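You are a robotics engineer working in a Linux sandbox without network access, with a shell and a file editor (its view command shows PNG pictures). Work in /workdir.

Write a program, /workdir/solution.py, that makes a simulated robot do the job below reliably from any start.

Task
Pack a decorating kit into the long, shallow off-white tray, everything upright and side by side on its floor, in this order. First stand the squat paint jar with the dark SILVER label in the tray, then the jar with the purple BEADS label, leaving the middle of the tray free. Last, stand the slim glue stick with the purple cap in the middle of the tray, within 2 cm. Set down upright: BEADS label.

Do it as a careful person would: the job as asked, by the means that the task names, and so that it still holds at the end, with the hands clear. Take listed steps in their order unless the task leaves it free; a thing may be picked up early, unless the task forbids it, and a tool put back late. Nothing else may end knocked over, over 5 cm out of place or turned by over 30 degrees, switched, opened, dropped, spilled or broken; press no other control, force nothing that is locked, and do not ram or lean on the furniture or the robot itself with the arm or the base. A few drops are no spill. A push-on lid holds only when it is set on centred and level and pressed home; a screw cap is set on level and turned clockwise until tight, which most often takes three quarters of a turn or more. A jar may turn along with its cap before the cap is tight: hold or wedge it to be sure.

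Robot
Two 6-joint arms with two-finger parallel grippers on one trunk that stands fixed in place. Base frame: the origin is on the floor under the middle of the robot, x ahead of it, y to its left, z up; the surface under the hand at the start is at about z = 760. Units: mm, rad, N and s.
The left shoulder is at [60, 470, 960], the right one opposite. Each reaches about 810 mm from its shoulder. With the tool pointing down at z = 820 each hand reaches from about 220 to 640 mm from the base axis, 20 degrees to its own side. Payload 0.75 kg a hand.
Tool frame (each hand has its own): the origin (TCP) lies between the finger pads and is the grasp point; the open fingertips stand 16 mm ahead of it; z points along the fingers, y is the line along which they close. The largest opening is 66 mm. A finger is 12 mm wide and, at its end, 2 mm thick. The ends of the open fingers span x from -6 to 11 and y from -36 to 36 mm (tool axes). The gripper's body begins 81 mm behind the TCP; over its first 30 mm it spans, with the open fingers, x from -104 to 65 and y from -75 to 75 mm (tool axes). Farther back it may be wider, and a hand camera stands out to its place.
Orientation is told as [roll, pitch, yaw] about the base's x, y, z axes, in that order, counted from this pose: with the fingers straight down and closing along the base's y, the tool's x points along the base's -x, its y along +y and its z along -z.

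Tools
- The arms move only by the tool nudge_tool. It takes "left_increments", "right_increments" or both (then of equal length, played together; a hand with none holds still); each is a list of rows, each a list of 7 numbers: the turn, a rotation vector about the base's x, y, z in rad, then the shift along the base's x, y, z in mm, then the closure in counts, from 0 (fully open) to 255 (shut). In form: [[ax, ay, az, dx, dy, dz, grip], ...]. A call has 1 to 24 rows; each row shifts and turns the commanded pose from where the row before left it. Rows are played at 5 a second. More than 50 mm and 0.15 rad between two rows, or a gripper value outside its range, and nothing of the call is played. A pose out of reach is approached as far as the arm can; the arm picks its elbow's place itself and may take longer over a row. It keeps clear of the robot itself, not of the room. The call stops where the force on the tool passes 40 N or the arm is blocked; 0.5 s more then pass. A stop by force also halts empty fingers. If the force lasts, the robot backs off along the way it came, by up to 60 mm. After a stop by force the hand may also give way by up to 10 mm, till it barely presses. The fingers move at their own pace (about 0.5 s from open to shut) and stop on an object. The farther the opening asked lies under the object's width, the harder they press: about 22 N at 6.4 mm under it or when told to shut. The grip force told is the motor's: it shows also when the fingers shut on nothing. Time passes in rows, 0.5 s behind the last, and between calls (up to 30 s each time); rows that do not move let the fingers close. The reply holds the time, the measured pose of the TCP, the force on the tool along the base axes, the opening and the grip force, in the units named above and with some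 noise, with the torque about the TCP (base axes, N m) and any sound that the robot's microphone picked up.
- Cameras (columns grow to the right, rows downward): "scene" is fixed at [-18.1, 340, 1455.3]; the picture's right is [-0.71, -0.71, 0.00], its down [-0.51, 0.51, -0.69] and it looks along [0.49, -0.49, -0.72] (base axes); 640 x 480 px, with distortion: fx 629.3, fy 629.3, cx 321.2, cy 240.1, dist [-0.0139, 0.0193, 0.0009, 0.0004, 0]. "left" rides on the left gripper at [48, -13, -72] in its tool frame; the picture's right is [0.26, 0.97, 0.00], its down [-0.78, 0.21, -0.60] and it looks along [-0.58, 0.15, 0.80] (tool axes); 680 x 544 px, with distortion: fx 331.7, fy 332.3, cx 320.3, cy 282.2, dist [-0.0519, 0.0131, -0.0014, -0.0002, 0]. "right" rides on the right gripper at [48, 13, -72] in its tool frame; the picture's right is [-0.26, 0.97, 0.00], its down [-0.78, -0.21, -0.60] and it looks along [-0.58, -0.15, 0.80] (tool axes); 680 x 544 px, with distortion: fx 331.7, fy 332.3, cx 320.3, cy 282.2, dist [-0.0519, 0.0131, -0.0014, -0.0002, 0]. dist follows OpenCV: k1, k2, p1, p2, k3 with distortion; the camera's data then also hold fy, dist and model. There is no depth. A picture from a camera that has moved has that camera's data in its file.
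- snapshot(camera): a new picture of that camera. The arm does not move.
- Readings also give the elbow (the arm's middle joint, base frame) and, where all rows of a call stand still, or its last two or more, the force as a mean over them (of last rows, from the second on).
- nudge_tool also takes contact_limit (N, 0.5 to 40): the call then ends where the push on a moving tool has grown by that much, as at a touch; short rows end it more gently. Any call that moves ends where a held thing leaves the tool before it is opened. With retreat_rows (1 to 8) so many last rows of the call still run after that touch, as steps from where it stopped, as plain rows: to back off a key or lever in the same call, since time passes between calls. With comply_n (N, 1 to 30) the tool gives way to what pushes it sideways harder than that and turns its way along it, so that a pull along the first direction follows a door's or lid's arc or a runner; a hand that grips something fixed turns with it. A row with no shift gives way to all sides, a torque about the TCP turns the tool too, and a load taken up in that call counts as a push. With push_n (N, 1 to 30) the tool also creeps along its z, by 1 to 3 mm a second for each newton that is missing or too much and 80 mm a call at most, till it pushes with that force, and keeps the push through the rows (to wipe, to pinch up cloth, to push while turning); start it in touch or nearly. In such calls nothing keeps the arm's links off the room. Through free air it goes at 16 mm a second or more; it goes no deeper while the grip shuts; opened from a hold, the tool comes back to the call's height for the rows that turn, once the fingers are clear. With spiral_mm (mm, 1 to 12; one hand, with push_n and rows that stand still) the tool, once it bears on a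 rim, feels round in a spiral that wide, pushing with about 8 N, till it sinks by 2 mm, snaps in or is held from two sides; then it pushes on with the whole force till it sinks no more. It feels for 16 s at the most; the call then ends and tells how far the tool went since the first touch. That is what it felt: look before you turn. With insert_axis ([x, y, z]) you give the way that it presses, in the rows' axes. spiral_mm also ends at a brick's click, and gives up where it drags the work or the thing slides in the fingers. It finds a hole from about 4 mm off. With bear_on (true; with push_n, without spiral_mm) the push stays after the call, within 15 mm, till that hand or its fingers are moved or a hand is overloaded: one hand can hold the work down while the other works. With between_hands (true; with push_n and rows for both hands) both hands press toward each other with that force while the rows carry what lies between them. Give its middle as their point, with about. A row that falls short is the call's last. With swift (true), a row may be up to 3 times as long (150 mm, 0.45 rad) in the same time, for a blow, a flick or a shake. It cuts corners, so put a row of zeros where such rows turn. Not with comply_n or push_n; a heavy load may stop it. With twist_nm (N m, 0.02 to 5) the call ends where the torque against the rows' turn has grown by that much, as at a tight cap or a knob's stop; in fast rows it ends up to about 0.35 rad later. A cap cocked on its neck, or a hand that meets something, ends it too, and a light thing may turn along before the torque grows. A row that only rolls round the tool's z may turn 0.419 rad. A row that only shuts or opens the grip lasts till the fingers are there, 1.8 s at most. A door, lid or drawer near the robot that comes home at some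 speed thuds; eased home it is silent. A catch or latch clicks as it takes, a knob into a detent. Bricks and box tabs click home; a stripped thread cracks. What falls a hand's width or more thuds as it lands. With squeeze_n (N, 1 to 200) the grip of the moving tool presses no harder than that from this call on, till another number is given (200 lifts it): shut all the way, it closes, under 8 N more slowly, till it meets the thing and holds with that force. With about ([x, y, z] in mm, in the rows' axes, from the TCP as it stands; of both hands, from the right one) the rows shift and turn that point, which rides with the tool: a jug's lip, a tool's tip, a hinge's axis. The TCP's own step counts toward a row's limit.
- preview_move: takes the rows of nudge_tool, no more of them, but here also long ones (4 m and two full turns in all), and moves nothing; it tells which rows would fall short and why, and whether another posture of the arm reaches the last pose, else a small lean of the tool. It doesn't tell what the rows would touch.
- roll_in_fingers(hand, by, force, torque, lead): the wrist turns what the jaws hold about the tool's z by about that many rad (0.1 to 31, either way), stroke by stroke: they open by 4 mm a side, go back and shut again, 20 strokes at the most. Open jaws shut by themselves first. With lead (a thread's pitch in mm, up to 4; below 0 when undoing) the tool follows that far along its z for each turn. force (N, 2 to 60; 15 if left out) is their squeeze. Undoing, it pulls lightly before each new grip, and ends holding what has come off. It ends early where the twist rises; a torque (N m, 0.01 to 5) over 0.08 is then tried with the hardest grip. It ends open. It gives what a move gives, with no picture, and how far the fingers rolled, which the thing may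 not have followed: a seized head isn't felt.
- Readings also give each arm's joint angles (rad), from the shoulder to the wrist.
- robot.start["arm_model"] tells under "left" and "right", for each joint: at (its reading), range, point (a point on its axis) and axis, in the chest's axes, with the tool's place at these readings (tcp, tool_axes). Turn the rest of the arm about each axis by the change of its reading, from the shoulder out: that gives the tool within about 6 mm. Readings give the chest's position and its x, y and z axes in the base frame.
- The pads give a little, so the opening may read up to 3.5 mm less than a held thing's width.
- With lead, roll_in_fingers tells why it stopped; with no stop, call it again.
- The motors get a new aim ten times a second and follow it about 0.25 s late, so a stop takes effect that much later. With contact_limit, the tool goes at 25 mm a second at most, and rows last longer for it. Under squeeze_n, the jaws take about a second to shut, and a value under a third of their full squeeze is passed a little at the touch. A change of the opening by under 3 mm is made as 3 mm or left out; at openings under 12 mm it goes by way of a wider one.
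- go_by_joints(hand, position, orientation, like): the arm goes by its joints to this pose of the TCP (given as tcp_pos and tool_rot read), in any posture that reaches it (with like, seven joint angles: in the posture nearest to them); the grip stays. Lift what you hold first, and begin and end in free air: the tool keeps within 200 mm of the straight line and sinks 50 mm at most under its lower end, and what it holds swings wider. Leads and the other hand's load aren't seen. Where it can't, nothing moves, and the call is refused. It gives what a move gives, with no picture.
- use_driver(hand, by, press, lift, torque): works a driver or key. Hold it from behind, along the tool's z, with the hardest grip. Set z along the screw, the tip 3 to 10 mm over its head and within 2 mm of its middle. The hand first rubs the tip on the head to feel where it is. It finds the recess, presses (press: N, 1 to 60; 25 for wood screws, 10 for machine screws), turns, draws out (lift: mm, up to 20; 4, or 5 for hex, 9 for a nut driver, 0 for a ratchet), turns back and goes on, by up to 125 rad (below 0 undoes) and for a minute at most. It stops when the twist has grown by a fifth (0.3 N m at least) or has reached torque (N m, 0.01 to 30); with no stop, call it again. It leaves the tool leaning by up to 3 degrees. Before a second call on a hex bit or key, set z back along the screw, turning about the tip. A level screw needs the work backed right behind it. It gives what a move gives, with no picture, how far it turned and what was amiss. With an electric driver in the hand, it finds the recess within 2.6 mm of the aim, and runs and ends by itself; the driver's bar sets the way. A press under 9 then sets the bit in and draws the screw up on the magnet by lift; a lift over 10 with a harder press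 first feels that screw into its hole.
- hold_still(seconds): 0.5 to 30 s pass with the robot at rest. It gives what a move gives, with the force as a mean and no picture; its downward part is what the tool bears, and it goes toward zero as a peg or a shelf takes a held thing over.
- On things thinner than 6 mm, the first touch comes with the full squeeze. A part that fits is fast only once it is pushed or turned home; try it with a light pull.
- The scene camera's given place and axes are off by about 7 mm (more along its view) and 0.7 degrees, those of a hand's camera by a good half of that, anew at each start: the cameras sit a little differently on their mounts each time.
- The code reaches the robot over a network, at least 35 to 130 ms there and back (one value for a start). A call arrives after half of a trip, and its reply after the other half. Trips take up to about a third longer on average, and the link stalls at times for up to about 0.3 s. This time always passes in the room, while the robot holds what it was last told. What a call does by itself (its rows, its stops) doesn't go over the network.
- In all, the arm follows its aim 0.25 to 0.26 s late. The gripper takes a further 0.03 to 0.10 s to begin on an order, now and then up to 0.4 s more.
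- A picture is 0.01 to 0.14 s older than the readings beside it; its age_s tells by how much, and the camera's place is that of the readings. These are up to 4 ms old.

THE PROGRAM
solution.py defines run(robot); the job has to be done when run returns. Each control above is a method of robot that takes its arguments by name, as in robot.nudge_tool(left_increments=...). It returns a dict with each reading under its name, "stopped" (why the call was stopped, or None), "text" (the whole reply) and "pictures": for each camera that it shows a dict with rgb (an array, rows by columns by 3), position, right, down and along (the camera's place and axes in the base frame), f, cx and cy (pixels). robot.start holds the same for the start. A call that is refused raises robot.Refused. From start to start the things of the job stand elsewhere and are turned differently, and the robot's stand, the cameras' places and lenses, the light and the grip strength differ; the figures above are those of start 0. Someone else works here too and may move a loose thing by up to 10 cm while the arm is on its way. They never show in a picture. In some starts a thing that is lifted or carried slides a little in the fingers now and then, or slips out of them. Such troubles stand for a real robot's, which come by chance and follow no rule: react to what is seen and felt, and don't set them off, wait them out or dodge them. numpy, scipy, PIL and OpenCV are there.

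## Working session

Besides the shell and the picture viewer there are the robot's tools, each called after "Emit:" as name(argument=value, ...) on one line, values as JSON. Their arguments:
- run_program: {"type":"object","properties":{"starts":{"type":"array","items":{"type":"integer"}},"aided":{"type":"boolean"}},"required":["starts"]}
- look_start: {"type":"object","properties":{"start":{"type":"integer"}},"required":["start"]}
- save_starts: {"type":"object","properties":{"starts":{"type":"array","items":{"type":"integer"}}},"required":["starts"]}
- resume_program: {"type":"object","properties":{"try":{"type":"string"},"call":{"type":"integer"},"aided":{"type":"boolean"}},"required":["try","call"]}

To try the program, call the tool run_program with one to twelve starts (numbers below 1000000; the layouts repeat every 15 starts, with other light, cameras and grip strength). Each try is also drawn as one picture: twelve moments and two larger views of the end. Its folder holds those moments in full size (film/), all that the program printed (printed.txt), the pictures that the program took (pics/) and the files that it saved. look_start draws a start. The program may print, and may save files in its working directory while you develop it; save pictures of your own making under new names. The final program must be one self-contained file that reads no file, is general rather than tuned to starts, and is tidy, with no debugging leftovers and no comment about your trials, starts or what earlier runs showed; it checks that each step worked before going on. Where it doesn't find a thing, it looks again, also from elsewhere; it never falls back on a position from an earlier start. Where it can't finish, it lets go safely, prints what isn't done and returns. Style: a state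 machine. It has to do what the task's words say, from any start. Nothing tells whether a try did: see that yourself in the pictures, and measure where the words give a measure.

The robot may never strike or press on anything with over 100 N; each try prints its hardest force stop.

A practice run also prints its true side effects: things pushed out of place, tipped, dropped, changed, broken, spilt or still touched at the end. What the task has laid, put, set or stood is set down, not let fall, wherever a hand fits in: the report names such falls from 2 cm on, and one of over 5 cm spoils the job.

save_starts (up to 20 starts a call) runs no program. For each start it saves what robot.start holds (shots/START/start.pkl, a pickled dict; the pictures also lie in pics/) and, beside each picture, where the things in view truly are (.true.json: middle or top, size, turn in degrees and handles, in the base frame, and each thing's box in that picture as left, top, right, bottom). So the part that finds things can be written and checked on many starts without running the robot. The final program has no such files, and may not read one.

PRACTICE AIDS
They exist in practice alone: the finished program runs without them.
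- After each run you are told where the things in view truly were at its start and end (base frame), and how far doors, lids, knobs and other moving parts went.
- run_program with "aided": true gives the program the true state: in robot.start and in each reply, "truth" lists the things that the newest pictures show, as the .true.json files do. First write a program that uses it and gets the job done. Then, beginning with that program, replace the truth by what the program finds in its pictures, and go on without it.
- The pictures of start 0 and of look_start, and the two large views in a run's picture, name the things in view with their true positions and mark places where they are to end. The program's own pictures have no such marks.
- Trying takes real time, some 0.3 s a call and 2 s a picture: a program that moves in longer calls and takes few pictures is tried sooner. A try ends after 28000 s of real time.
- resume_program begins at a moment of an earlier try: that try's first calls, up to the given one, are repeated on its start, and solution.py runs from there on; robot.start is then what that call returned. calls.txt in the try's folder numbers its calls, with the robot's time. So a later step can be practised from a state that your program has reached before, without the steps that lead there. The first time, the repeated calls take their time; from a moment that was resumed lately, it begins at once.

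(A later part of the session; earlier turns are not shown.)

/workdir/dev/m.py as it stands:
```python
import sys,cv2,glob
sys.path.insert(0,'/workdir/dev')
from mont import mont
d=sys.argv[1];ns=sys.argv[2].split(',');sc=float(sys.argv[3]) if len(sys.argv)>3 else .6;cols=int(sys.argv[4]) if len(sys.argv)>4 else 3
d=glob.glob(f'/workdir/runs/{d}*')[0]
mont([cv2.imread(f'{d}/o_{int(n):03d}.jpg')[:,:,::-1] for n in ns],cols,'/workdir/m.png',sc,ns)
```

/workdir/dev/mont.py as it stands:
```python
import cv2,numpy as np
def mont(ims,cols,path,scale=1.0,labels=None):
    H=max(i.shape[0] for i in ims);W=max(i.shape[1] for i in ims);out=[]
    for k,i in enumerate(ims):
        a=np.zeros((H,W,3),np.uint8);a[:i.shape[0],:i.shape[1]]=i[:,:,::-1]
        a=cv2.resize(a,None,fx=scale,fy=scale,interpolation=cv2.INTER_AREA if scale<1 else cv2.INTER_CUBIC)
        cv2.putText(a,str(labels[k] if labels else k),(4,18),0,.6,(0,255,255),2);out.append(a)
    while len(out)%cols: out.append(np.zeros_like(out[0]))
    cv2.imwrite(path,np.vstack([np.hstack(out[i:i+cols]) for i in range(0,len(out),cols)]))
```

Emit:
run_program(starts=[0,1,2,3,5,6], aided=true)

```text
start 0: the program ran to its end; ended at 212 s after 160 calls; force stops 0; side effects: none; picture: runs/015_start0/film.png
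truly, at the start (base frame, mm): silver paint jar middle [430.0, 190.0, 790.0], turned -90.0 degrees; emblem tray top [476.0, 39.0, 763.0], turned -73.0 degrees; bead jar middle [430.0, -110.0, 799.0], turned -90.0 degrees; glue stick middle [334.0, 77.0, 808.0], turned -71.0 degrees; silver paint jar lid middle [430.0, 190.0, 817.0], turned -90.0 degrees; bead jar lid middle [430.0, -110.0, 835.0], turned -90.0 degrees; emblem tray middle [476.0, 39.0, 766.0], turned -73.0 degrees; press screw middle [600.0, -325.0, 1000.0], turned to 0.0 degrees (shut 0.0, open 1800.0); press yoke middle [615.0, -325.0, 870.0], slid to 0.0 (shut 0.0, open 60.0); press platen middle [615.0, -325.0, 844.0], slid to -0.0 (shut 0.0, open 14.0); glue brush middle [751.0, -85.0, 848.0], turned 60.0 degrees; glue jar lid middle [725.0, 15.0, 817.0], turned -80.0 degrees; glue brush pot middle [735.0, -75.0, 802.0], turned -90.0 degrees
truly, at the end (base frame, mm): silver paint jar middle [477.0, 44.0, 796.0], turned -98.0 degrees; bead jar middle [509.0, -52.0, 803.0], turned -84.0 degrees; glue stick middle [495.0, -8.0, 812.0], turned -84.0 degrees; press screw middle [600.0, -325.0, 1000.0], turned to 0.0 degrees (shut 0.0, open 1800.0); press yoke middle [615.0, -325.0, 870.0], slid to 0.0 (shut 0.0, open 60.0); press platen middle [615.0, -325.0, 844.0], slid to -0.0 (shut 0.0, open 14.0)
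truly, parts that move: press screw turns from 0 (shut) to 1800 (open) degrees: 0 at the start, 0 to 0 on the way, 0 at the end; press yoke slides from 0 (shut) to 60 (open) mm: 0 at the start, 0 to 0 on the way, 0 at the end; press platen slides from 0 (shut) to 14 (open) mm: -0 at the start, -0 to -0 on the way, -0 at the end; board clip turns from 0 (shut) to 28 (open) degrees: -0 at the start, -0 to -0 on the way, -0 at the end; glue gun switch slides from 0 (shut) to 7 (open) mm: 0 at the start, 0 to 0 on the way, 0 at the end; hot-melt stick slides from 0 (shut) to 64 (open) mm: 0 at the start, 0 to 0 on the way, 0 at the end
A move ended early: INJECTED drop
Lost hold of the SILVER jar; looking for it.
A move ended early: INJECTED drop
Lost hold of the BEADS jar; looking for it.
A move ended early: INJECTED drop
Lost hold of the glue stick; looking for it.
The kit is packed.

start 1: the program ran to its end; ended at 188 s after 78 calls; force stops 0; side effects: bead jar tipped; picture: runs/015_start1/film.png
truly, at the start (base frame, mm): silver paint jar middle [430.0, 190.0, 790.0], turned -90.0 degrees; emblem tray top [549.0, 83.0, 763.0], turned 69.0 degrees; bead jar middle [430.0, -110.0, 799.0], turned -90.0 degrees; glue stick middle [366.0, 11.0, 808.0], turned -1.0 degrees; bead jar lid middle [430.0, -110.0, 835.0], turned -90.0 degrees; silver paint jar lid middle [430.0, 190.0, 817.0], turned -90.0 degrees; press screw middle [600.0, -325.0, 1000.0], turned to 0.0 degrees (shut 0.0, open 1800.0); press yoke middle [615.0, -325.0, 870.0], slid to 0.0 (shut 0.0, open 60.0); emblem tray middle [549.0, 83.0, 766.0], turned 69.0 degrees; press platen middle [615.0, -325.0, 844.0], slid to -0.0 (shut 0.0, open 14.0)
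truly, at the end (base frame, mm): silver paint jar middle [571.0, 135.0, 796.0], turned -81.0 degrees; emblem tray top [553.0, 89.0, 763.0], turned 69.0 degrees; bead jar middle [529.0, 66.0, 792.0], turned -20.0 degrees; glue stick middle [366.0, 11.0, 808.0], turned -1.0 degrees; press screw middle [600.0, -325.0, 1000.0], turned to 0.0 degrees (shut 0.0, open 1800.0); press yoke middle [615.0, -325.0, 870.0], slid to 0.0 (shut 0.0, open 60.0); press platen middle [615.0, -325.0, 844.0], slid to -0.0 (shut 0.0, open 14.0); press-out ring middle [350.0, 750.0, 775.0], turned -90.0 degrees; board clip middle [615.0, 564.0, 776.0], turned to -0.0 degrees (shut 0.0, open 28.0); silver paint jar lid middle [573.0, 135.0, 823.0], turned -81.0 degrees
truly, parts that move: press screw turns from 0 (shut) to 1800 (open) degrees: 0 at the start, 0 to 0 on the way, 0 at the end; press yoke slides from 0 (shut) to 60 (open) mm: 0 at the start, 0 to 0 on the way, 0 at the end; press platen slides from 0 (shut) to 14 (open) mm: -0 at the start, -0 to -0 on the way, -0 at the end; board clip turns from 0 (shut) to 28 (open) degrees: -0 at the start, -0 to -0 on the way, -0 at the end; glue gun switch slides from 0 (shut) to 7 (open) mm: 0 at the start, 0 to 0 on the way, 0 at the end; glue gun trigger turns from 0 (shut) to 16 (open) degrees: -0 at the start, -0 to -0 on the way, -0 at the end; hot-melt stick slides from 0 (shut) to 64 (open) mm: 0 at the start, 0 to 0 on the way, 0 at the end
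A move ended early: INJECTED drop
Lost hold of the SILVER jar; looking for it.
A move ended early: INJECTED drop
Lost hold of the BEADS jar; looking for it.
Not found: the BEADS jar.
Not done: the BEADS jar, the glue stick not standing in place in the tray.

start 2: the program ran to its end; ended at 184 s after 130 calls; force stops 0; side effects: none; picture: runs/015_start2/film.png
truly, at the start (base frame, mm): silver paint jar middle [430.0, 240.0, 790.0], turned -90.0 degrees; emblem tray top [512.0, 86.0, 763.0], turned -162.0 degrees; bead jar middle [430.0, -60.0, 799.0], turned -90.0 degrees; glue stick middle [352.0, -34.0, 808.0], turned 21.0 degrees; bead jar lid middle [430.0, -60.0, 835.0], turned -90.0 degrees; silver paint jar lid middle [430.0, 240.0, 817.0], turned -90.0 degrees; emblem tray middle [512.0, 86.0, 766.0], turned -162.0 degrees; press screw middle [600.0, -275.0, 1000.0], turned to 0.0 degrees (shut 0.0, open 1800.0); press yoke middle [615.0, -275.0, 870.0], slid to 0.0 (shut 0.0, open 60.0); press platen middle [615.0, -275.0, 844.0], slid to -0.0 (shut 0.0, open 14.0); glue brush middle [751.0, -35.0, 848.0], turned 60.0 degrees; glue brush pot middle [735.0, -25.0, 802.0], turned -90.0 degrees; glue jar lid middle [725.0, 65.0, 817.0], turned -80.0 degrees; iron weight middle [745.0, -125.0, 796.0], turned -90.0 degrees; glue jar middle [725.0, 65.0, 790.0], turned -80.0 degrees
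truly, at the end (base frame, mm): silver paint jar middle [478.0, 49.0, 796.0], turned -97.0 degrees; emblem tray top [519.0, 70.0, 763.0], turned -153.0 degrees; bead jar middle [563.0, 92.0, 803.0], turned -72.0 degrees; glue stick middle [523.0, 71.0, 812.0], turned 98.0 degrees; press screw middle [600.0, -275.0, 1000.0], turned to 0.0 degrees (shut 0.0, open 1800.0); press yoke middle [615.0, -275.0, 870.0], slid to 0.0 (shut 0.0, open 60.0); press platen middle [615.0, -275.0, 844.0], slid to -0.0 (shut 0.0, open 14.0)
truly, parts that move: press screw turns from 0 (shut) to 1800 (open) degrees: 0 at the start, 0 to 0 on the way, 0 at the end; press yoke slides from 0 (shut) to 60 (open) mm: 0 at the start, 0 to 0 on the way, 0 at the end; press platen slides from 0 (shut) to 14 (open) mm: -0 at the start, -0 to -0 on the way, -0 at the end; board clip turns from 0 (shut) to 28 (open) degrees: -0 at the start, -0 to -0 on the way, -0 at the end; glue gun switch slides from 0 (shut) to 7 (open) mm: 0 at the start, 0 to 0 on the way, 0 at the end; glue gun trigger turns from 0 (shut) to 16 (open) degrees: -0 at the start, -0 to -0 on the way, -0 at the end
A move ended early: INJECTED drop
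Lost hold of the SILVER jar; looking for it.
A move ended early: INJECTED drop
Lost hold of the BEADS jar; looking for it.
A move ended early: INJECTED drop
Lost hold of the glue stick; looking for it.
The kit is packed.

start 3: the program ran to its end; ended at 290 s after 200 calls; force stops 0; side effects: none; picture: runs/015_start3/film.png
truly, at the start (base frame, mm): silver paint jar middle [430.0, 190.0, 790.0], turned -90.0 degrees; emblem tray top [498.0, 34.0, 763.0], turned -120.0 degrees; bead jar middle [430.0, -110.0, 799.0], turned -90.0 degrees; glue stick middle [360.0, 17.0, 808.0], turned 118.0 degrees; bead jar lid middle [430.0, -110.0, 835.0], turned -90.0 degrees; silver paint jar lid middle [430.0, 190.0, 817.0], turned -90.0 degrees; press screw middle [600.0, -325.0, 1000.0], turned to 0.0 degrees (shut 0.0, open 1800.0); emblem tray middle [498.0, 34.0, 766.0], turned -120.0 degrees; press yoke middle [615.0, -325.0, 870.0], slid to 0.0 (shut 0.0, open 60.0); press platen middle [615.0, -325.0, 844.0], slid to -0.0 (shut 0.0, open 14.0)
truly, at the end (base frame, mm): silver paint jar middle [523.0, 75.0, 797.0], turned -101.0 degrees; emblem tray top [498.0, 34.0, 763.0], turned -120.0 degrees; bead jar middle [473.0, -11.0, 803.0], turned 66.0 degrees; glue stick middle [499.0, 30.0, 812.0], turned 132.0 degrees; press screw middle [600.0, -325.0, 1000.0], turned to 0.0 degrees (shut 0.0, open 1800.0); press yoke middle [615.0, -325.0, 870.0], slid to 0.0 (shut 0.0, open 60.0); press platen middle [615.0, -325.0, 844.0], slid to -0.0 (shut 0.0, open 14.0)
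truly, parts that move: press screw turns from 0 (shut) to 1800 (open) degrees: 0 at the start, 0 to 0 on the way, 0 at the end; press yoke slides from 0 (shut) to 60 (open) mm: 0 at the start, 0 to 0 on the way, 0 at the end; press platen slides from 0 (shut) to 14 (open) mm: -0 at the start, -0 to -0 on the way, -0 at the end; board clip turns from 0 (shut) to 28 (open) degrees: -0 at the start, -0 to -0 on the way, -0 at the end; glue gun switch slides from 0 (shut) to 7 (open) mm: 0 at the start, 0 to 0 on the way, 0 at the end; hot-melt stick slides from 0 (shut) to 64 (open) mm: 0 at the start, 0 to 0 on the way, 0 at the end
A move ended early: stopped in row 5 (left hand): the held thing left the tool; the commanded pose is now the measured one
Lost hold of the SILVER jar; looking for it.
A move ended early: INJECTED drop
Lost hold of the BEADS jar; looking for it.
A move ended early: stopped in row 5 (right hand): the held thing left the tool; the commanded pose is now the measured one
Lost hold of the BEADS jar; looking for it.
A move ended early: INJECTED drop
Lost hold of the glue stick; looking for it.
The kit is packed.

start 5: the program ran to its end; ended at 220 s after 192 calls; force stops 0; side effects: none; picture: runs/015_start5/film.png
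truly, at the start (base frame, mm): silver paint jar middle [430.0, 190.0, 790.0], turned -90.0 degrees; emblem tray top [495.0, 59.0, 763.0], turned 175.0 degrees; bead jar middle [430.0, -110.0, 799.0], turned -90.0 degrees; glue stick middle [391.0, -32.0, 808.0], turned -68.0 degrees; bead jar lid middle [430.0, -110.0, 835.0], turned -90.0 degrees; silver paint jar lid middle [430.0, 190.0, 817.0], turned -90.0 degrees; press screw middle [600.0, -325.0, 1000.0], turned to 0.0 degrees (shut 0.0, open 1800.0); emblem tray middle [495.0, 59.0, 766.0], turned 175.0 degrees; press yoke middle [615.0, -325.0, 870.0], slid to 0.0 (shut 0.0, open 60.0); press platen middle [615.0, -325.0, 844.0], slid to -0.0 (shut 0.0, open 14.0)
truly, at the end (base frame, mm): silver paint jar middle [547.0, 53.0, 796.0], turned -99.0 degrees; emblem tray top [498.0, 59.0, 763.0], turned 172.0 degrees; bead jar middle [446.0, 68.0, 803.0], turned -97.0 degrees; glue stick middle [493.0, 59.0, 812.0], turned -12.0 degrees; press screw middle [600.0, -325.0, 1000.0], turned to 0.0 degrees (shut 0.0, open 1800.0); press yoke middle [615.0, -325.0, 870.0], slid to 0.0 (shut 0.0, open 60.0); press platen middle [615.0, -325.0, 844.0], slid to -0.0 (shut 0.0, open 14.0); bead jar lid middle [446.0, 68.0, 839.0], turned -97.0 degrees
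truly, parts that move: press screw turns from 0 (shut) to 1800 (open) degrees: 0 at the start, 0 to 0 on the way, 0 at the end; press yoke slides from 0 (shut) to 60 (open) mm: 0 at the start, 0 to 0 on the way, 0 at the end; press platen slides from 0 (shut) to 14 (open) mm: -0 at the start, -0 to -0 on the way, -0 at the end; glue gun switch slides from 0 (shut) to 7 (open) mm: 0 at the start, 0 to 0 on the way, 0 at the end; board clip turns from 0 (shut) to 28 (open) degrees: -0 at the start, -0 to -0 on the way, -0 at the end; hot-melt stick slides from 0 (shut) to 64 (open) mm: 0 at the start, 0 to 0 on the way, 0 at the end
A move ended early: INJECTED drop
Lost hold of the BEADS jar; looking for it.
A move ended early: INJECTED drop
Lost hold of the glue stick; looking for it.
The kit is packed.

start 6: the program ran to its end; ended at 131 s after 102 calls; force stops 0; side effects: none; picture: runs/015_start6/film.png
truly, at the start (base frame, mm): silver paint jar middle [430.0, 240.0, 790.0], turned -90.0 degrees; emblem tray top [571.0, 122.0, 763.0], turned 97.0 degrees; bead jar middle [430.0, -60.0, 799.0], turned -90.0 degrees; glue stick middle [420.0, 55.0, 808.0], turned 4.0 degrees; bead jar lid middle [430.0, -60.0, 835.0], turned -90.0 degrees; silver paint jar lid middle [430.0, 240.0, 817.0], turned -90.0 degrees; press screw middle [600.0, -275.0, 1000.0], turned to 0.0 degrees (shut 0.0, open 1800.0); press yoke middle [615.0, -275.0, 870.0], slid to 0.0 (shut 0.0, open 60.0); press platen middle [615.0, -275.0, 844.0], slid to -0.0 (shut 0.0, open 14.0); emblem tray middle [571.0, 122.0, 766.0], turned 97.0 degrees; glue brush middle [751.0, -34.0, 848.0], turned 60.0 degrees; glue brush pot middle [735.0, -25.0, 802.0], turned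 -90.0 degrees; glue jar lid middle [725.0, 65.0, 817.0], turned -80.0 degrees; iron weight middle [745.0, -125.0, 796.0], turned -90.0 degrees
truly, at the end (base frame, mm): silver paint jar middle [565.0, 170.0, 796.0], turned -89.0 degrees; bead jar middle [579.0, 73.0, 803.0], turned -73.0 degrees; glue stick middle [573.0, 120.0, 812.0], turned -38.0 degrees; press screw middle [600.0, -275.0, 1000.0], turned to 0.0 degrees (shut 0.0, open 1800.0); press yoke middle [615.0, -275.0, 870.0], slid to 0.0 (shut 0.0, open 60.0); press platen middle [615.0, -275.0, 844.0], slid to -0.0 (shut 0.0, open 14.0); silver paint jar lid middle [563.0, 170.0, 823.0], turned -89.0 degrees; board clip middle [615.0, 614.0, 776.0], turned to -0.0 degrees (shut 0.0, open 28.0); press-out ring middle [350.0, 800.0, 775.0], turned -90.0 degrees
truly, parts that move: press screw turns from 0 (shut) to 1800 (open) degrees: 0 at the start, 0 to 0 on the way, 0 at the end; press yoke slides from 0 (shut) to 60 (open) mm: 0 at the start, 0 to 0 on the way, 0 at the end; press platen slides from 0 (shut) to 14 (open) mm: -0 at the start, -0 to -0 on the way, -0 at the end; board clip turns from 0 (shut) to 28 (open) degrees: -0 at the start, -0 to -0 on the way, -0 at the end; glue gun switch slides from 0 (shut) to 7 (open) mm: 0 at the start, 0 to 0 on the way, 0 at the end; glue gun trigger turns from 0 (shut) to 16 (open) degrees: -0 at the start, -0 to -0 on the way, -0 at the end; hot-melt stick slides from 0 (shut) to 64 (open) mm: 0 at the start, 0 to 0 on the way, 0 at the end
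A move ended early: INJECTED drop
Lost hold of the BEADS jar; looking for it.
A move ended early: INJECTED drop
Lost hold of the glue stick; looking for it.
The kit is packed.
```

```bash
cd /workdir && python3 dev/s.py 015 | grep -v INJECTED; grep -n "" runs/015_start1/dbg.txt | sed -n '/RECOVER beads/,$p' | cut -c1-210
```

```text
start0  Sl8:glc[RECOVER]w{25 smo tmo}?st Sl15:glchdR(50,1,7)w Br15:glc[RECOVER]w{74 bmo}?b Br15:glchdR(-52,0,3)w Gl25:glc[RECOVER]w{121 gmo}?g Gl25:glchdR(-6,-3,4)w?g!g IF
start1  Sl15:glc[RECOVER]w{22 smo}?s Bl35:glc[RECOVER]w{43 smo}?bt{45S bmo}!b{48 bmi}!b!b!b{55 bmo}!b!b{60 bmi}!b!b{65 bmo}!b{68 bmi}!b!b!b!bF
start2  Sl15:glc[RECOVER]w{22 smo tmo}?st Sl15:glchdR(-46,-2,7)w Bl25:glc[RECOVER]w{69 bmo}?bt Gl20:glc[RECOVER]w{90 gmo}?g!g Gl20:glchdR(4,0,5)w?g!g IF
start3  Sl15:gl[RECOVER]w{19 smo}?s Sl15:glchdR(48,0,7)w Br20:glc[RECOVER]w?b{69S bmo}!b!b Br45*:gl[RECOVER]w{92 bmo}?b Br45*:glchdR(65,128,-2)w Bl20:glchdR(-51,-2,4)w Gr30:glc[RECOVER]w{168 gmo}?gt Gr30:glchdR(-2,-2,4)w?g IF
      #14 STOPPED stopped in row 5 (left hand): SLIP gaps 0.0 66.0
      #87 STOPPED stopped in row 5 (right hand): SLIP gaps 66.0 0.0
start5  Sl25:glchdchdchdR(-51,2,9)w Br25:glc[RECOVER]w{83 bmo}?b Bl25:glchdR(47,-1,5)w Bl8:glchdR(50,-2,2)w Gl20:glc[RECOVER]w{157 gmo}?g Gl20:glchdR(6,0,4)w?g IF
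start6  Sl15:glchdR(48,-0,8)w Bl30:glc[RECOVER]w{47 bmo}?b!b Gl25:glc[RECOVER]w{70 gmo}?g Gl25:gl{85 gmo}chdR(-3,-1,5)w IF
50:RECOVER beads 
51:WITHDRAW beads 
52:   #41 move l [508.2  57.4 916.9] err(r,t,z) [ 0.9 -1.   4.8] lead [  0 -51  -1  -2   1   2]
53:   #42 move l [481.9  81.3 965.2] err(r,t,z) [1.1 0.2 5. ] lead [ -3 -46   1   4   3  -4]
54:   #43 look l s:move(0.96/58/0) b:hidd(0.50/13/0) t:hidd(0.36/20/8)   TRUE[-29.7  13.2] z-5 t90 tray[552.0, 89.0],69,t0 4s
55:SEARCH beads ['beads', 'tray']
56:   #44 move l [ 307.2  432.7 1019.9] err(r,t,z) [-1.7 -0.9  6. ] lead [ -9 -23   0   1   3  -7]
57:   #45 look S s:seen(0.97/23/1) b:move(0.54/15/0) g:seen(0.90/21/0) t:seen(0.60/34/0)  inhand[  16.4 -574.5  227.5] gap65.6 intray[-258.   247.2   28. ] tilt90.0  TRUEat[529.0, 66.0, 792.0] t90 3s
58:SCOUT beads ['beads']
59:   #47 move r [ 187.  -152.4  990. ] err(r,t,z) [ 0.  -0.5 -0.3] lead [  2  -1 -16  -1  -4  -2]
60:   #48 look r s:seen(0.98/23/0) b:miss(0.35/11/0) g:seen(0.90/24/1)   TRUEat[529.0, 66.0, 792.0] t90 4s
61:SCOUT beads ['beads']
62:   #49 move r [ 166.4 -223.6  990. ] err(r,t,z) [-2.7 -0.3  1.6] lead [ -2 -20  -5  -1   7   3]
63:   #50 look r s:seen(0.83/20/0) b:hidd(0.37/9/1) g:seen(0.86/20/0) t:hidd(0.52/18/0)   TRUEat[529.0, 66.0, 792.0] t90 5s
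64:SCOUT beads ['beads']
65:   #51 move r [ 307.2 -432.5 1019.9] err(r,t,z) [-0.7 -0.8  0.9] lead [  0   2 -15  -1   3   3]
66:   #52 move l [182.5 -34.6 990. ] err(r,t,z) [-1.6 -0.2 -2.3] lead [  2  -5 -20   3   6  -5]
67:   #53 look l b:hidd(0.44/12/0) g:seen(0.92/43/1) t:seen(0.81/16/0)   TRUE[-30.1  14.2] z-5 t90 tray[553.0, 89.0],69,t0 4s
68:SCOUT beads ['beads']
69:   #54 move l [468.1 155.3 990. ] err(r,t,z) [ 0.4  0.3 -0.6] lead [ -2  -4 -16  -1  11   6]
70:   #55 look l s:seen(0.88/28/1) b:move(0.94/9/0) g:seen(0.88/18/2) t:seen(0.50/43/1)  inhand[-54.   12.2 203.6] gap65.6 intray[93.6 12.5 26.9] tilt89.2  TRUE[-30.1  14.2] z-5 t90 tray[553.0, 89.0],69,t0 3s
71:SCOUT beads ['beads']
72:   #56 move l [481.9 234.4 990. ] err(r,t,z) [ 0.3 -0.7  1.2] lead [ -4 -45   1   3  -3   1]
73:   #57 look l s:seen(0.99/21/0) t:hidd(0.26/10/0)  inhand[-79.7 -73.  211.3] gap65.6 intray[93.6 12.5 26.9] tilt89.2  TRUE[-30.1  14.2] z-5 t90 tray[553.0, 89.0],69,t0 
74:SCOUT beads ['beads']
75:   #58 move l [ 307.2  432.7 1019.9] err(r,t,z) [-2.1 -0.3  6.9] lead [ -7 -20   1   2   0  -9]
76:   #59 move r [440.4  19.7 990. ] err(r,t,z) [-0.1  0.2 -2.6] lead [  3  -5 -15  -3   5  -1]
77:   #60 look r s:seen(0.96/17/0) b:miss(0.35/12/0) t:seen(0.62/57/1)   TRUE[-30.1  14.2] z-5 t90 tray[553.0, 89.0],69,t0 4s
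78:SCOUT beads ['beads']
79:   #61 move r [409.7 -45.5 990. ] err(r,t,z) [-0.8 -0.3 -6. ] lead [ -3 -45  -1   1  -6   2]
80:   #62 look r s:seen(0.92/22/0) b:hidd(0.59/10/0) g:seen(0.87/24/1) t:seen(0.44/35/0)   TRUE[-30.1  14.2] z-5 t90 tray[553.0, 89.0],69,t0 4s
81:SCOUT beads ['beads']
82:   #63 move r [ 307.2 -432.5 1019.9] err(r,t,z) [-3.4 -1.3  2.2] lead [  2 -20  -2  -1   1   4]
83:   #64 move l [306.3  98.9 990. ] err(r,t,z) [-0.4 -0.7  0. ] lead [  0  -5 -13   3   4  -4]
84:   #65 look l b:move(0.67/16/0) g:seen(0.71/23/1) t:seen(0.72/17/1)  inhand[-349.3  178.5  203.7] gap65.6 intray[-157.2 -180.     0. ] tilt0.0  TRUE[-30.1  14.2] z-5 t90 tray[553.0, 89.0],69,t0 3s
85:SCOUT beads ['beads']
86:   #66 move l [ 307.2  432.7 1019.9] err(r,t,z) [-2.8  0.   6.4] lead [ -5 -16  -3   0   4  -4]
87:   #67 move r [ 479.2 -223.2  990. ] err(r,t,z) [-0.5 -1.6  1.6] lead [  5   1 -13  -3 -12   2]
88:   #68 look r b:miss(0.53/13/0) t:seen(0.63/27/1)   TRUE[-30.1  14.2] z-5 t90 tray[553.0, 89.0],69,t0 3s
89:SCOUT beads ['beads']
90:   #69 move r [ 307.2 -432.5 1019.9] err(r,t,z) [-3.9 -1.6  2.2] lead [  5 -17  -5  -3   3   5]
91:   #70 move l [510.   30.1 990. ] err(r,t,z) [-1.5  1.2 -2.5] lead [  5  -5 -19  -2   2   1]
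92:   #71 look l s:seen(0.87/40/1) b:hidd(0.46/12/0) t:seen(0.99/45/0)   TRUE[-30.1  14.2] z-5 t90 tray[553.0, 89.0],69,t0 3s
93:SCOUT beads ['beads']
94:   #72 move l [ 307.2  432.7 1019.9] err(r,t,z) [-2.6  0.4  5.4] lead [ -2 -17  -6  -1   8  -5]
95:   #73 move r [309.2 -69.9 990. ] err(r,t,z) [-0.9 -2.  -0.7] lead [  7   0 -20   0   7   3]
96:   #74 look r s:seen(0.99/23/0) b:hidd(0.40/10/1) g:seen(0.94/32/0) t:hidd(0.41/25/0)   TRUE[-30.1  14.2] z-5 t90 tray[553.0, 89.0],69,t0 4s
97:SCOUT beads ['beads']
98:   #75 move r [ 307.2 -432.5 1019.9] err(r,t,z) [-3.1  0.2  2.5] lead [ -4 -18  -3  -1   5   0]
99:   #76 move l [367.2 302.3 990. ] err(r,t,z) [-3.   1.5  1.4] lead [  5   5 -18  -1  -8   0]
100:   #77 look l s:seen(0.96/23/0) b:hidd(0.64/18/0)   TRUE[-30.1  14.2] z-5 t90 tray[553.0, 89.0],69,t0 
101:SCOUT beads ['beads']
102:PLAN beads 
103:FINISH beads 
104:   #78 move l [ 307.2  432.7 1019.9] err(r,t,z) [-1.4 -0.5  6.1] lead [ -6 -24   2  -1   2  -3]
```

```bash
cd /workdir && python3 dev/m.py 015_start1 43,45,55,57,60,71 0.8 3
```

```text
(no output)
```

View /workdir/m.png

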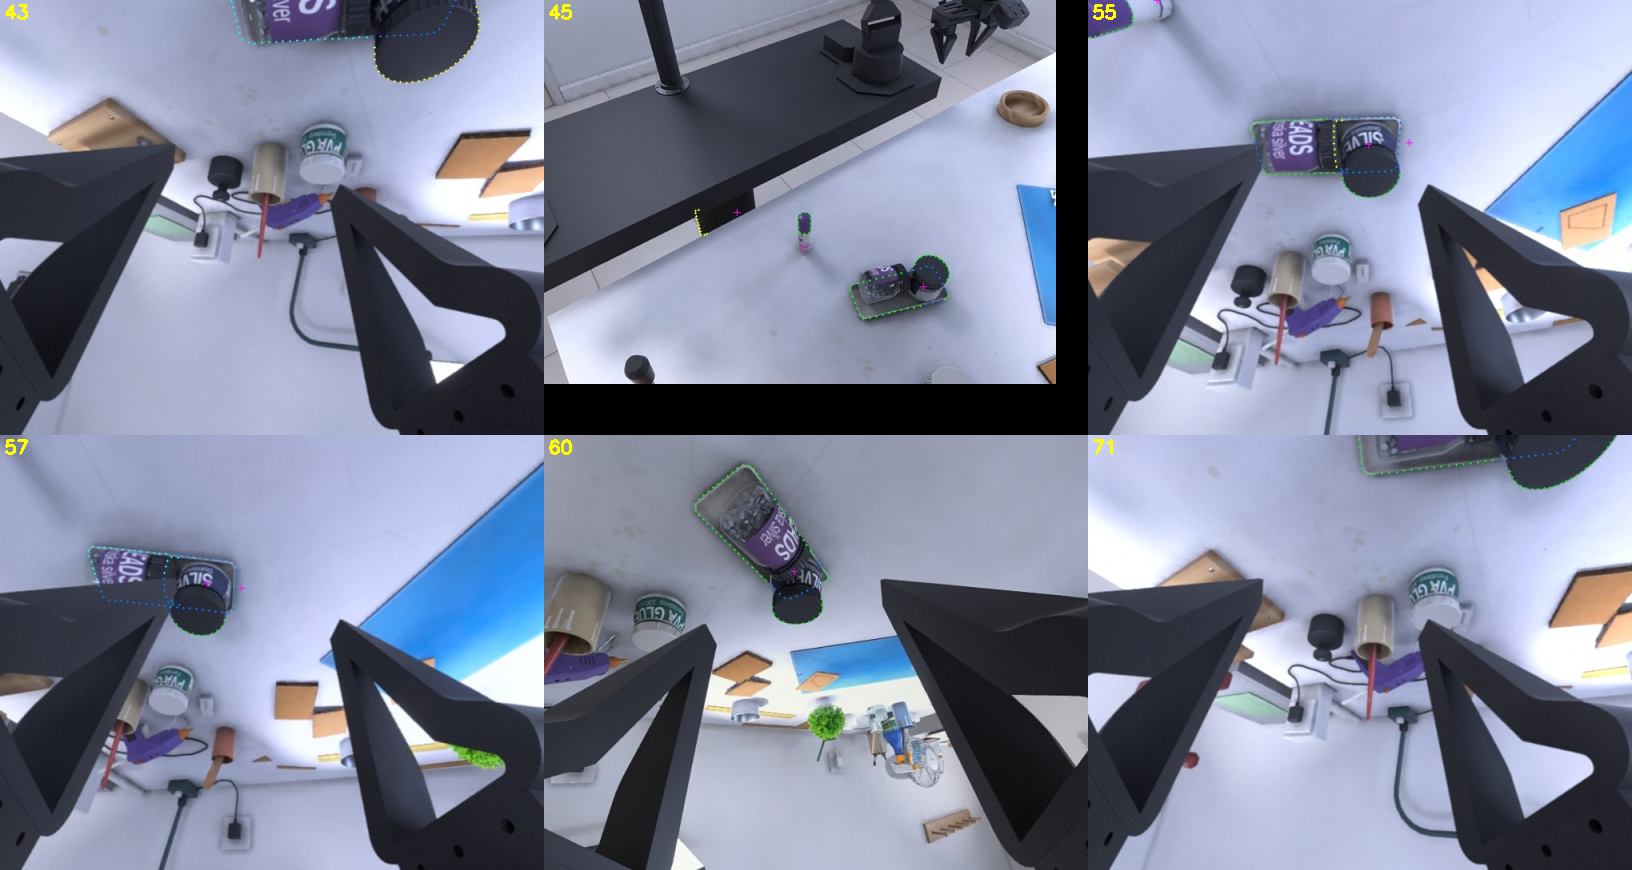

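```bash
cd /workdir && cat > dev/slips.py <<'E'
import sys,glob,pickle,numpy as np
for a in sys.argv[1:]:
  for d in sorted(glob.glob(f'/workdir/runs/{a}*')):
    try: L=pickle.load(open(d+'/log.pkl','rb'))
    except Exception: continue
    g=None
    for k,(c,kw,r) in enumerate(L):
        if c!='nudge_tool': continue
        h=list(kw)[0].split('_')[0];rows=kw[list(kw)[0]];p=np.array(r[h+'_tcp_pos'])
        if rows[-1][6]==255 and g is None: g=(r['t'],p,r[h+'_finger_gap'])
        if g and (r['stopped'] and 'left the tool' in r['stopped'] or rows[-1][6]==255 and r[h+'_finger_gap']<5):
            print(d.split('/')[-1],k,'gap',g[2],'dt %.1f'%(r['t']-g[0]),'d',(p-g[1]).round(0),(r['stopped'] or '')[:18],'of',len(rows));g=(0,p,0)
        if rows[-1][6]!=255: g=None
E
python3 dev/slips.py 009 01 | grep -v "gap 0 "
```

```text
009_start4 42 gap 50.9 dt 2.4 d [ 1. -1. 38.] stopped in row 5 ( of 5
011_start4 16 gap 58.1 dt 5.4 d [  90. -130.   31.] stopped in row 10  of 14
012_start10 15 gap 57.8 dt 6.2 d [ 88. -90.  34.] stopped in row 8 ( of 12
012_start13 15 gap 57.1 dt 4.8 d [  58. -114.   32.] stopped in row 8 ( of 12
012_start14 46 gap 50.5 dt 5.2 d [ 55. -11.  32.] stopped in row 4 ( of 10
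012_start4 38 gap 50.5 dt 2.5 d [ 1.  1. 29.] stopped in row 5 ( of 5
014_start10 73 gap 23.4 dt 2.2 d [-1.  0. 30.] stopped in row 5 ( of 5
014_start13 15 gap 57.1 dt 2.4 d [ 0. -1. 33.] stopped in row 5 ( of 5
014_start14 46 gap 50.5 dt 2.1 d [ 1. -1. 29.] stopped in row 5 ( of 5
014_start18 19 gap 57.4 dt 4.8 d [  93. -110.   34.] stopped in row 8 ( of 12
015_start3 14 gap 57.3 dt 2.3 d [ 0. -1. 32.] stopped in row 5 ( of 5
015_start3 87 gap 50.8 dt 2.2 d [-2.  0. 32.] stopped in row 5 ( of 5
```

```bash
cd /workdir && sed -n '/RECOVER beads/,/RELEASE/p' runs/015_start3/dbg.txt | grep -v "move [lr] \|trim" | cut -c1-200 | head -60; grep -v "move [lr] " runs/015_start5/dbg.txt | sed -n '/^HOVER silver/,/RELEASE/p' | cut -c1-220 | head -40
```

```text
RECOVER beads 
WITHDRAW beads 
   #67 look r s:seen(0.88/27/0) b:hidd(0.60/11/0) t:seen(0.91/85/2)   TRUE[-156.1  -33.6] z-4 t90 tray[498.0, 34.0],-120,t0 4s
SEARCH beads ['beads']
   #69 look S s:seen(0.95/22/0) b:move(0.91/22/0) g:seen(0.92/22/0) t:seen(0.85/34/0)  inhand[-168.   254.2  236.2] gap66.0 intray[-120.5  -17.3   28. ] tilt90.0  TRUEat[449.0, -118.0, 788.0] t90 2s
SCOUT beads ['beads']
   #71 look r s:seen(0.88/21/0) b:hidd(0.31/10/7) g:seen(0.96/16/1) t:seen(0.80/40/1)  inhand[-10.2 -43.3 201.8] gap66.0 intray[-120.4  -17.2   28. ] tilt90.0  TRUE[-156.1  -33.6] z-4 t90 tray[498.0, 
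SCOUT beads ['beads']
   #75 look l s:seen(0.95/27/0) b:seen(0.77/19/1) g:seen(0.83/38/1) t:seen(0.85/41/0)  inhand[-147.8  -45.6  295.8] gap66.0 intray[-120.   -17.6   28. ] tilt90.0  TRUE[-156.1  -33.6] z-4 t90 tray[498.
SCOUT beads []
PLAN beads 
APPROACH beads right c10.0 lean45 yaw0/60 spot[415.6 153.  760. ]
   #78 look r b:seen(0.76/34/0)  inhand[  2.4  -3.3 100.6] gap66.0 intray[-119.6  -18.2   28. ] tilt90.0  TRUE[-156.1  -33.6] z-4 t90 tray[498.0, 34.0],-120,t0 
   #80 look r b:seen(0.79/41/1)  inhand[-1.6 -2.1 60.4] gap66.0 intray[-119.8  -17.8   28. ] tilt90.0  TRUE[-156.1  -33.6] z-4 t90 tray[498.0, 34.0],-120,t0 
   #82 look r b:seen(0.78/49/0)  inhand[ 0.1 -0.4 29.6] gap66.0 intray[-119.8  -17.8   28. ] tilt90.0  TRUE[-156.1  -33.6] z-4 t90 tray[498.0, 34.0],-120,t0 
GRASP beads 
   #84 look r b:hidd(0.35/30/2)  inhand[ 0.2 -1.   0.7] gap66.0 intray[-119.8  -17.8   28. ] tilt90.0  TRUE[-156.1  -33.6] z-4 t90 tray[498.0, 34.0],-120,t0 
LIFT beads 
   #86 look r b:hidd(0.22/15/1)  inhand[-1.   0.   0.8] gap50.8 intray[-119.5  -18.6   28. ] tilt90.0  TRUE[-155.3  -33.1] z-3 t90 tray[498.0, 34.0],-120,t0 
   #87 STOPPED stopped in row 5 (right hand): the held thing left the tool; the commanded pose is now the measured one gaps 66.0 0.0
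RECOVER beads 
WITHDRAW beads 
   #92 look r b:move(0.84/29/0) t:seen(0.81/24/0)  inhand[-31.2  -0.9 118.5] gap65.8 intray[-129.   -17.5   28. ] tilt90.0  TRUE[-164.7  -32.7] z-6 t90 tray[498.0, 34.0],-120,t0 8s
SEARCH beads ['beads']
   #94 look S s:seen(0.95/23/0) b:seen(0.85/21/0) g:seen(0.94/22/0) t:seen(0.78/33/0)  inhand[-164.3  248.9  232.5] gap65.8 intray[-129.   -17.2   28. ] tilt90.0  TRUEat[444.0, -125.0, 788.0] t90 
SCOUT beads []
PLAN beads 
APPROACH beads right c10.1 lean45 yaw0/60 spot[415.6 153.  760. ]
   #96 look r b:seen(0.78/33/1)  inhand[-1.  -2.5 99.9] gap65.8 intray[-128.9  -17.3   28. ] tilt90.0  TRUE[-164.7  -32.7] z-6 t90 tray[498.0, 34.0],-120,t0 
   #98 look r b:seen(0.74/39/2)  inhand[-0.8 -0.9 60.5] gap65.8 intray[-129.   -17.2   28. ] tilt90.0  TRUE[-164.7  -32.7] z-6 t90 tray[498.0, 34.0],-120,t0 
   #100 look r b:seen(0.75/48/5)  inhand[ 1.7  1.  29.4] gap65.8 intray[-129.1  -17.    28. ] tilt90.0  TRUE[-164.7  -32.7] z-6 t90 tray[498.0, 34.0],-120,t0 
GRASP beads 
   #102 look r b:seen(0.41/39/0)  inhand[0.6 0.3 0.1] gap65.8 intray[-129.2  -17.    28. ] tilt90.0  TRUE[-164.7  -32.7] z-6 t90 tray[498.0, 34.0],-120,t0 
LIFT beads 
   #104 look r b:hidd(0.29/17/0)  inhand[ 0.3 -0.   0.1] gap50.8 intray[-129.3  -16.7   28. ] tilt90.0  TRUE[-164.7  -32.7] z-6 t90 tray[498.0, 34.0],-120,t0 
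   #106 look S s:seen(0.95/23/0) g:seen(0.89/21/0) t:seen(0.85/34/0)  inhand[0.3 0.  0.1] gap50.8 intray[-130.6  -16.4   56.1] tilt89.5  TRUE[-165.2  -31.9] z23 t89 tray[498.0, 34.0],-120,t0 
   #107 look r b:seen(1.00/44/0)  inhand[0.4 0.  0.3] gap50.8 intray[-130.5  -16.    56.2] tilt89.6  TRUE[-165.2  -31.9] z23 t89 tray[498.0, 34.0],-120,t0 
CARRY beads 
   #110 look r b:seen(1.00/44/0)  inhand[0.3 0.  0.4] gap50.8 intray[ 64.  128.5  29.7] tilt0.8  TRUE[ 65.7 130.3] z31 t0 tray[498.0, 34.0],-120,t0 
HOVER beads 
   #112 look r b:seen(0.98/44/0)  inhand[0.2 0.  0.6] gap50.8 intray[ 70.7 126.8  21.8] tilt1.0  TRUE[ 70.3 128.3] z23 t2 tray[498.0, 34.0],-120,t0 
LOWER beads 
   #113 dip 35 got [ 0 31  5  9 -6 -4]  inhand[0.2 0.  0.6] gap50.8 intray[ 64.6 128.1  -1.7] tilt0.7
   #114 look r b:seen(0.95/43/0)  inhand[-0.   0.1  0.8] gap50.8 intray[ 64.8 128.1  -1.7] tilt0.7  TRUE[ 66.2 129.4] z0 t0 tray[498.0, 34.0],-120,t0 
RELEASE beads 
HOVER silver 
   #21 look l s:seen(0.71/41/0)  inhand[-0.4  0.1 -1.3] gap57.0 intray[-47.4   1.5  17.2] tilt0.7  TRUE[-48.4   2.8] z17 t1 tray[495.0, 59.0],175,t0 
   #22 look S t:seen(0.71/18/0)  inhand[-0.4  0.1 -1.3] gap57.0 intray[-47.4   1.5  17.2] tilt0.7  TRUE[-48.4   2.8] z17 t1 tray[495.0, 59.0],175,t0 
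   #23 trim {0: -2.4, 4: -11.7} got [ 0  7  5 -3 -3 -7]
   #24 trim {0: -1.1, 4: -20.3} got [  1   3   0  -4 -12  -9]
   #25 trim {0: -0.6, 4: -11.3} got [  0   0   0  -7 -14  -5]
   #26 look l s:seen(0.80/44/0)  inhand[-0.4  0.1 -1.3] gap57.0 intray[-51.8   1.5  11.6] tilt2.2  TRUE[-52.5   3.4] z10 t2 tray[495.0, 59.0],175,t0 
   #27 look S t:seen(0.81/16/0)  inhand[-0.4  0.1 -1.3] gap57.0 intray[-51.8   1.5  11.6] tilt2.2  TRUE[-52.5   3.4] z10 t2 tray[495.0, 59.0],175,t0 
LOWER silver 
   #28 dip 13 got [ 0  9 -3 -5 -2 -2]  inhand[-0.4  0.1 -1.3] gap57.0 intray[-52.3   0.5   7.1] tilt2.3
   #29 look l s:seen(0.79/44/0)  inhand[-0.4  0.1 -1.3] gap57.0 intray[-52.3   0.6   7.1] tilt2.3  TRUE[-50.2  -0.3] z5 t3 tray[497.0, 57.0],174,t0 
CARRY silver 
   #32 look l s:seen(0.81/45/0)  inhand[-0.4  0.1 -1.3] gap57.0 intray[-48.3   0.3  36.1] tilt0.4  TRUE[-48.3  -0. ] z36 t1 tray[496.0, 58.0],174,t0 
   #33 look S t:seen(0.82/25/1)  inhand[-0.4  0.1 -1.3] gap57.0 intray[-46.9  -0.9  36.1] tilt0.4  TRUE[-48.3  -0. ] z36 t1 tray[496.0, 58.0],174,t0 
HOVER silver 
   #35 look l s:seen(0.78/43/0)  inhand[-0.4  0.1 -1.3] gap57.0 intray[-47.    0.6  13.7] tilt0.4  TRUE[-48.4   0.9] z13 t1 tray[496.0, 58.0],174,t0 
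   #36 look S t:seen(0.81/21/0)  inhand[-0.4  0.1 -1.3] gap57.0 intray[-47.    0.4  13.7] tilt0.4  TRUE[-48.4   0.9] z13 t1 tray[496.0, 58.0],174,t0 
   #37 trim {0: -1.3, 4: -15.5} got [  0   6   5  -2 -11  -7]
   #38 trim {4: -16.0} got [  0   0   4  -5 -28  -5]
   #39 look l s:seen(0.78/43/0)  inhand[-0.4  0.1 -1.3] gap57.0 intray[-52.3   2.1  10. ] tilt1.9  TRUE[-52.6   2.5] z9 t2 tray[497.0, 58.0],174,t0 
   #40 look S t:seen(0.82/14/0)  inhand[-0.4  0.1 -1.3] gap57.0 intray[-52.3   2.1  10. ] tilt1.9  TRUE[-52.6   2.5] z9 t2 tray[497.0, 58.0],174,t0 
LOWER silver 
   #41 dip 10 got [ 0  0  3 -5 -5 -6]  inhand[-0.4  0.1 -1.3] gap57.0 intray[-53.1   1.3   9.3] tilt2.2
   #42 look l s:seen(0.76/43/0)  inhand[-0.4  0.1 -1.3] gap57.0 intray[-53.1   1.2   9.4] tilt2.1  TRUE[-52.4   1.5] z7 t2 tray[497.0, 58.0],174,t0 
   #43 dip 9 got [ 0  0  2 -4 -5  0]  inhand[-0.4  0.1 -1.3] gap57.0 intray[-54.    0.9   9.1] tilt2.4
   #44 look l s:seen(0.76/43/0)  inhand[-0.4  0.1 -1.3] gap57.0 intray[-54.    0.9   9.1] tilt2.5  TRUE[-53.4   1.4] z7 t3 tray[497.0, 58.0],174,t0 
CARRY silver 
   #47 look l s:seen(0.85/46/0)  inhand[-0.4  0.1 -1.3] gap57.0 intray[-47.4  -1.7  34. ] tilt0.4  TRUE[-48.2  -1. ] z32 t1 tray[497.0, 58.0],174,t0 
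   #48 look S t:seen(0.92/26/0)  inhand[-0.4  0.1 -1.3] gap57.0 intray[-46.8  -2.4  34. ] tilt0.4  TRUE[-48.2  -1. ] z32 t1 tray[497.0, 58.0],174,t0 
HOVER silver 
   #50 look l s:seen(0.62/37/0)  inhand[-0.4  0.1 -1.3] gap57.0 intray[-50.    0.2  19.1] tilt0.6  TRUE[-50.5   1.7] z18 t1 tray[497.0, 58.0],174,t0 
   #51 look S t:seen(0.85/21/0)  inhand[-0.4  0.1 -1.3] gap57.0 intray[-50.    0.1  19.1] tilt0.6  TRUE[-50.5   1.7] z18 t1 tray[497.0, 58.0],174,t0 
   #52 trim {0: 1.6, 4: -6.6} got [ 2  0  7 -3 -7 -7]
   #53 trim {0: 0.8, 4: -8.8} got [  3   0   2  -6 -16  -5]
   #54 look l s:seen(0.71/41/0)  inhand[-0.4  0.1 -1.3] gap57.0 intray[-51.6   2.6  17.8] tilt1.7  TRUE[-51.8   4.6] z16 t2 tray[497.0, 58.0],174,t0 
   #55 look S t:seen(0.79/18/0)  inhand[-0.4  0.1 -1.3] gap57.0 intray[-51.6   2.7  17.8] tilt1.7  TRUE[-51.8   4.6] z16 t2 tray[497.0, 58.0],174,t0 
LOWER silver 
   #56 dip 22 got [ 0 12  4 -1 -8 -5]  inhand[-0.4  0.1 -1.3] gap57.0 intray[-50.4   1.5   9.2] tilt1.5
   #57 look l s:seen(0.79/44/0)  inhand[-0.4  0.1 -1.3] gap57.0 intray[-50.4   1.6   9.2] tilt1.5  TRUE[-50.5   1.7] z8 t2 tray[498.0, 57.0],174,t2 
   #58 dip 9 got [ 0  0  0 -2 -2 -4]  inhand[-0.4  0.1 -1.3] gap57.0 intray[-51.1   1.4   9.4] tilt1.7
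```

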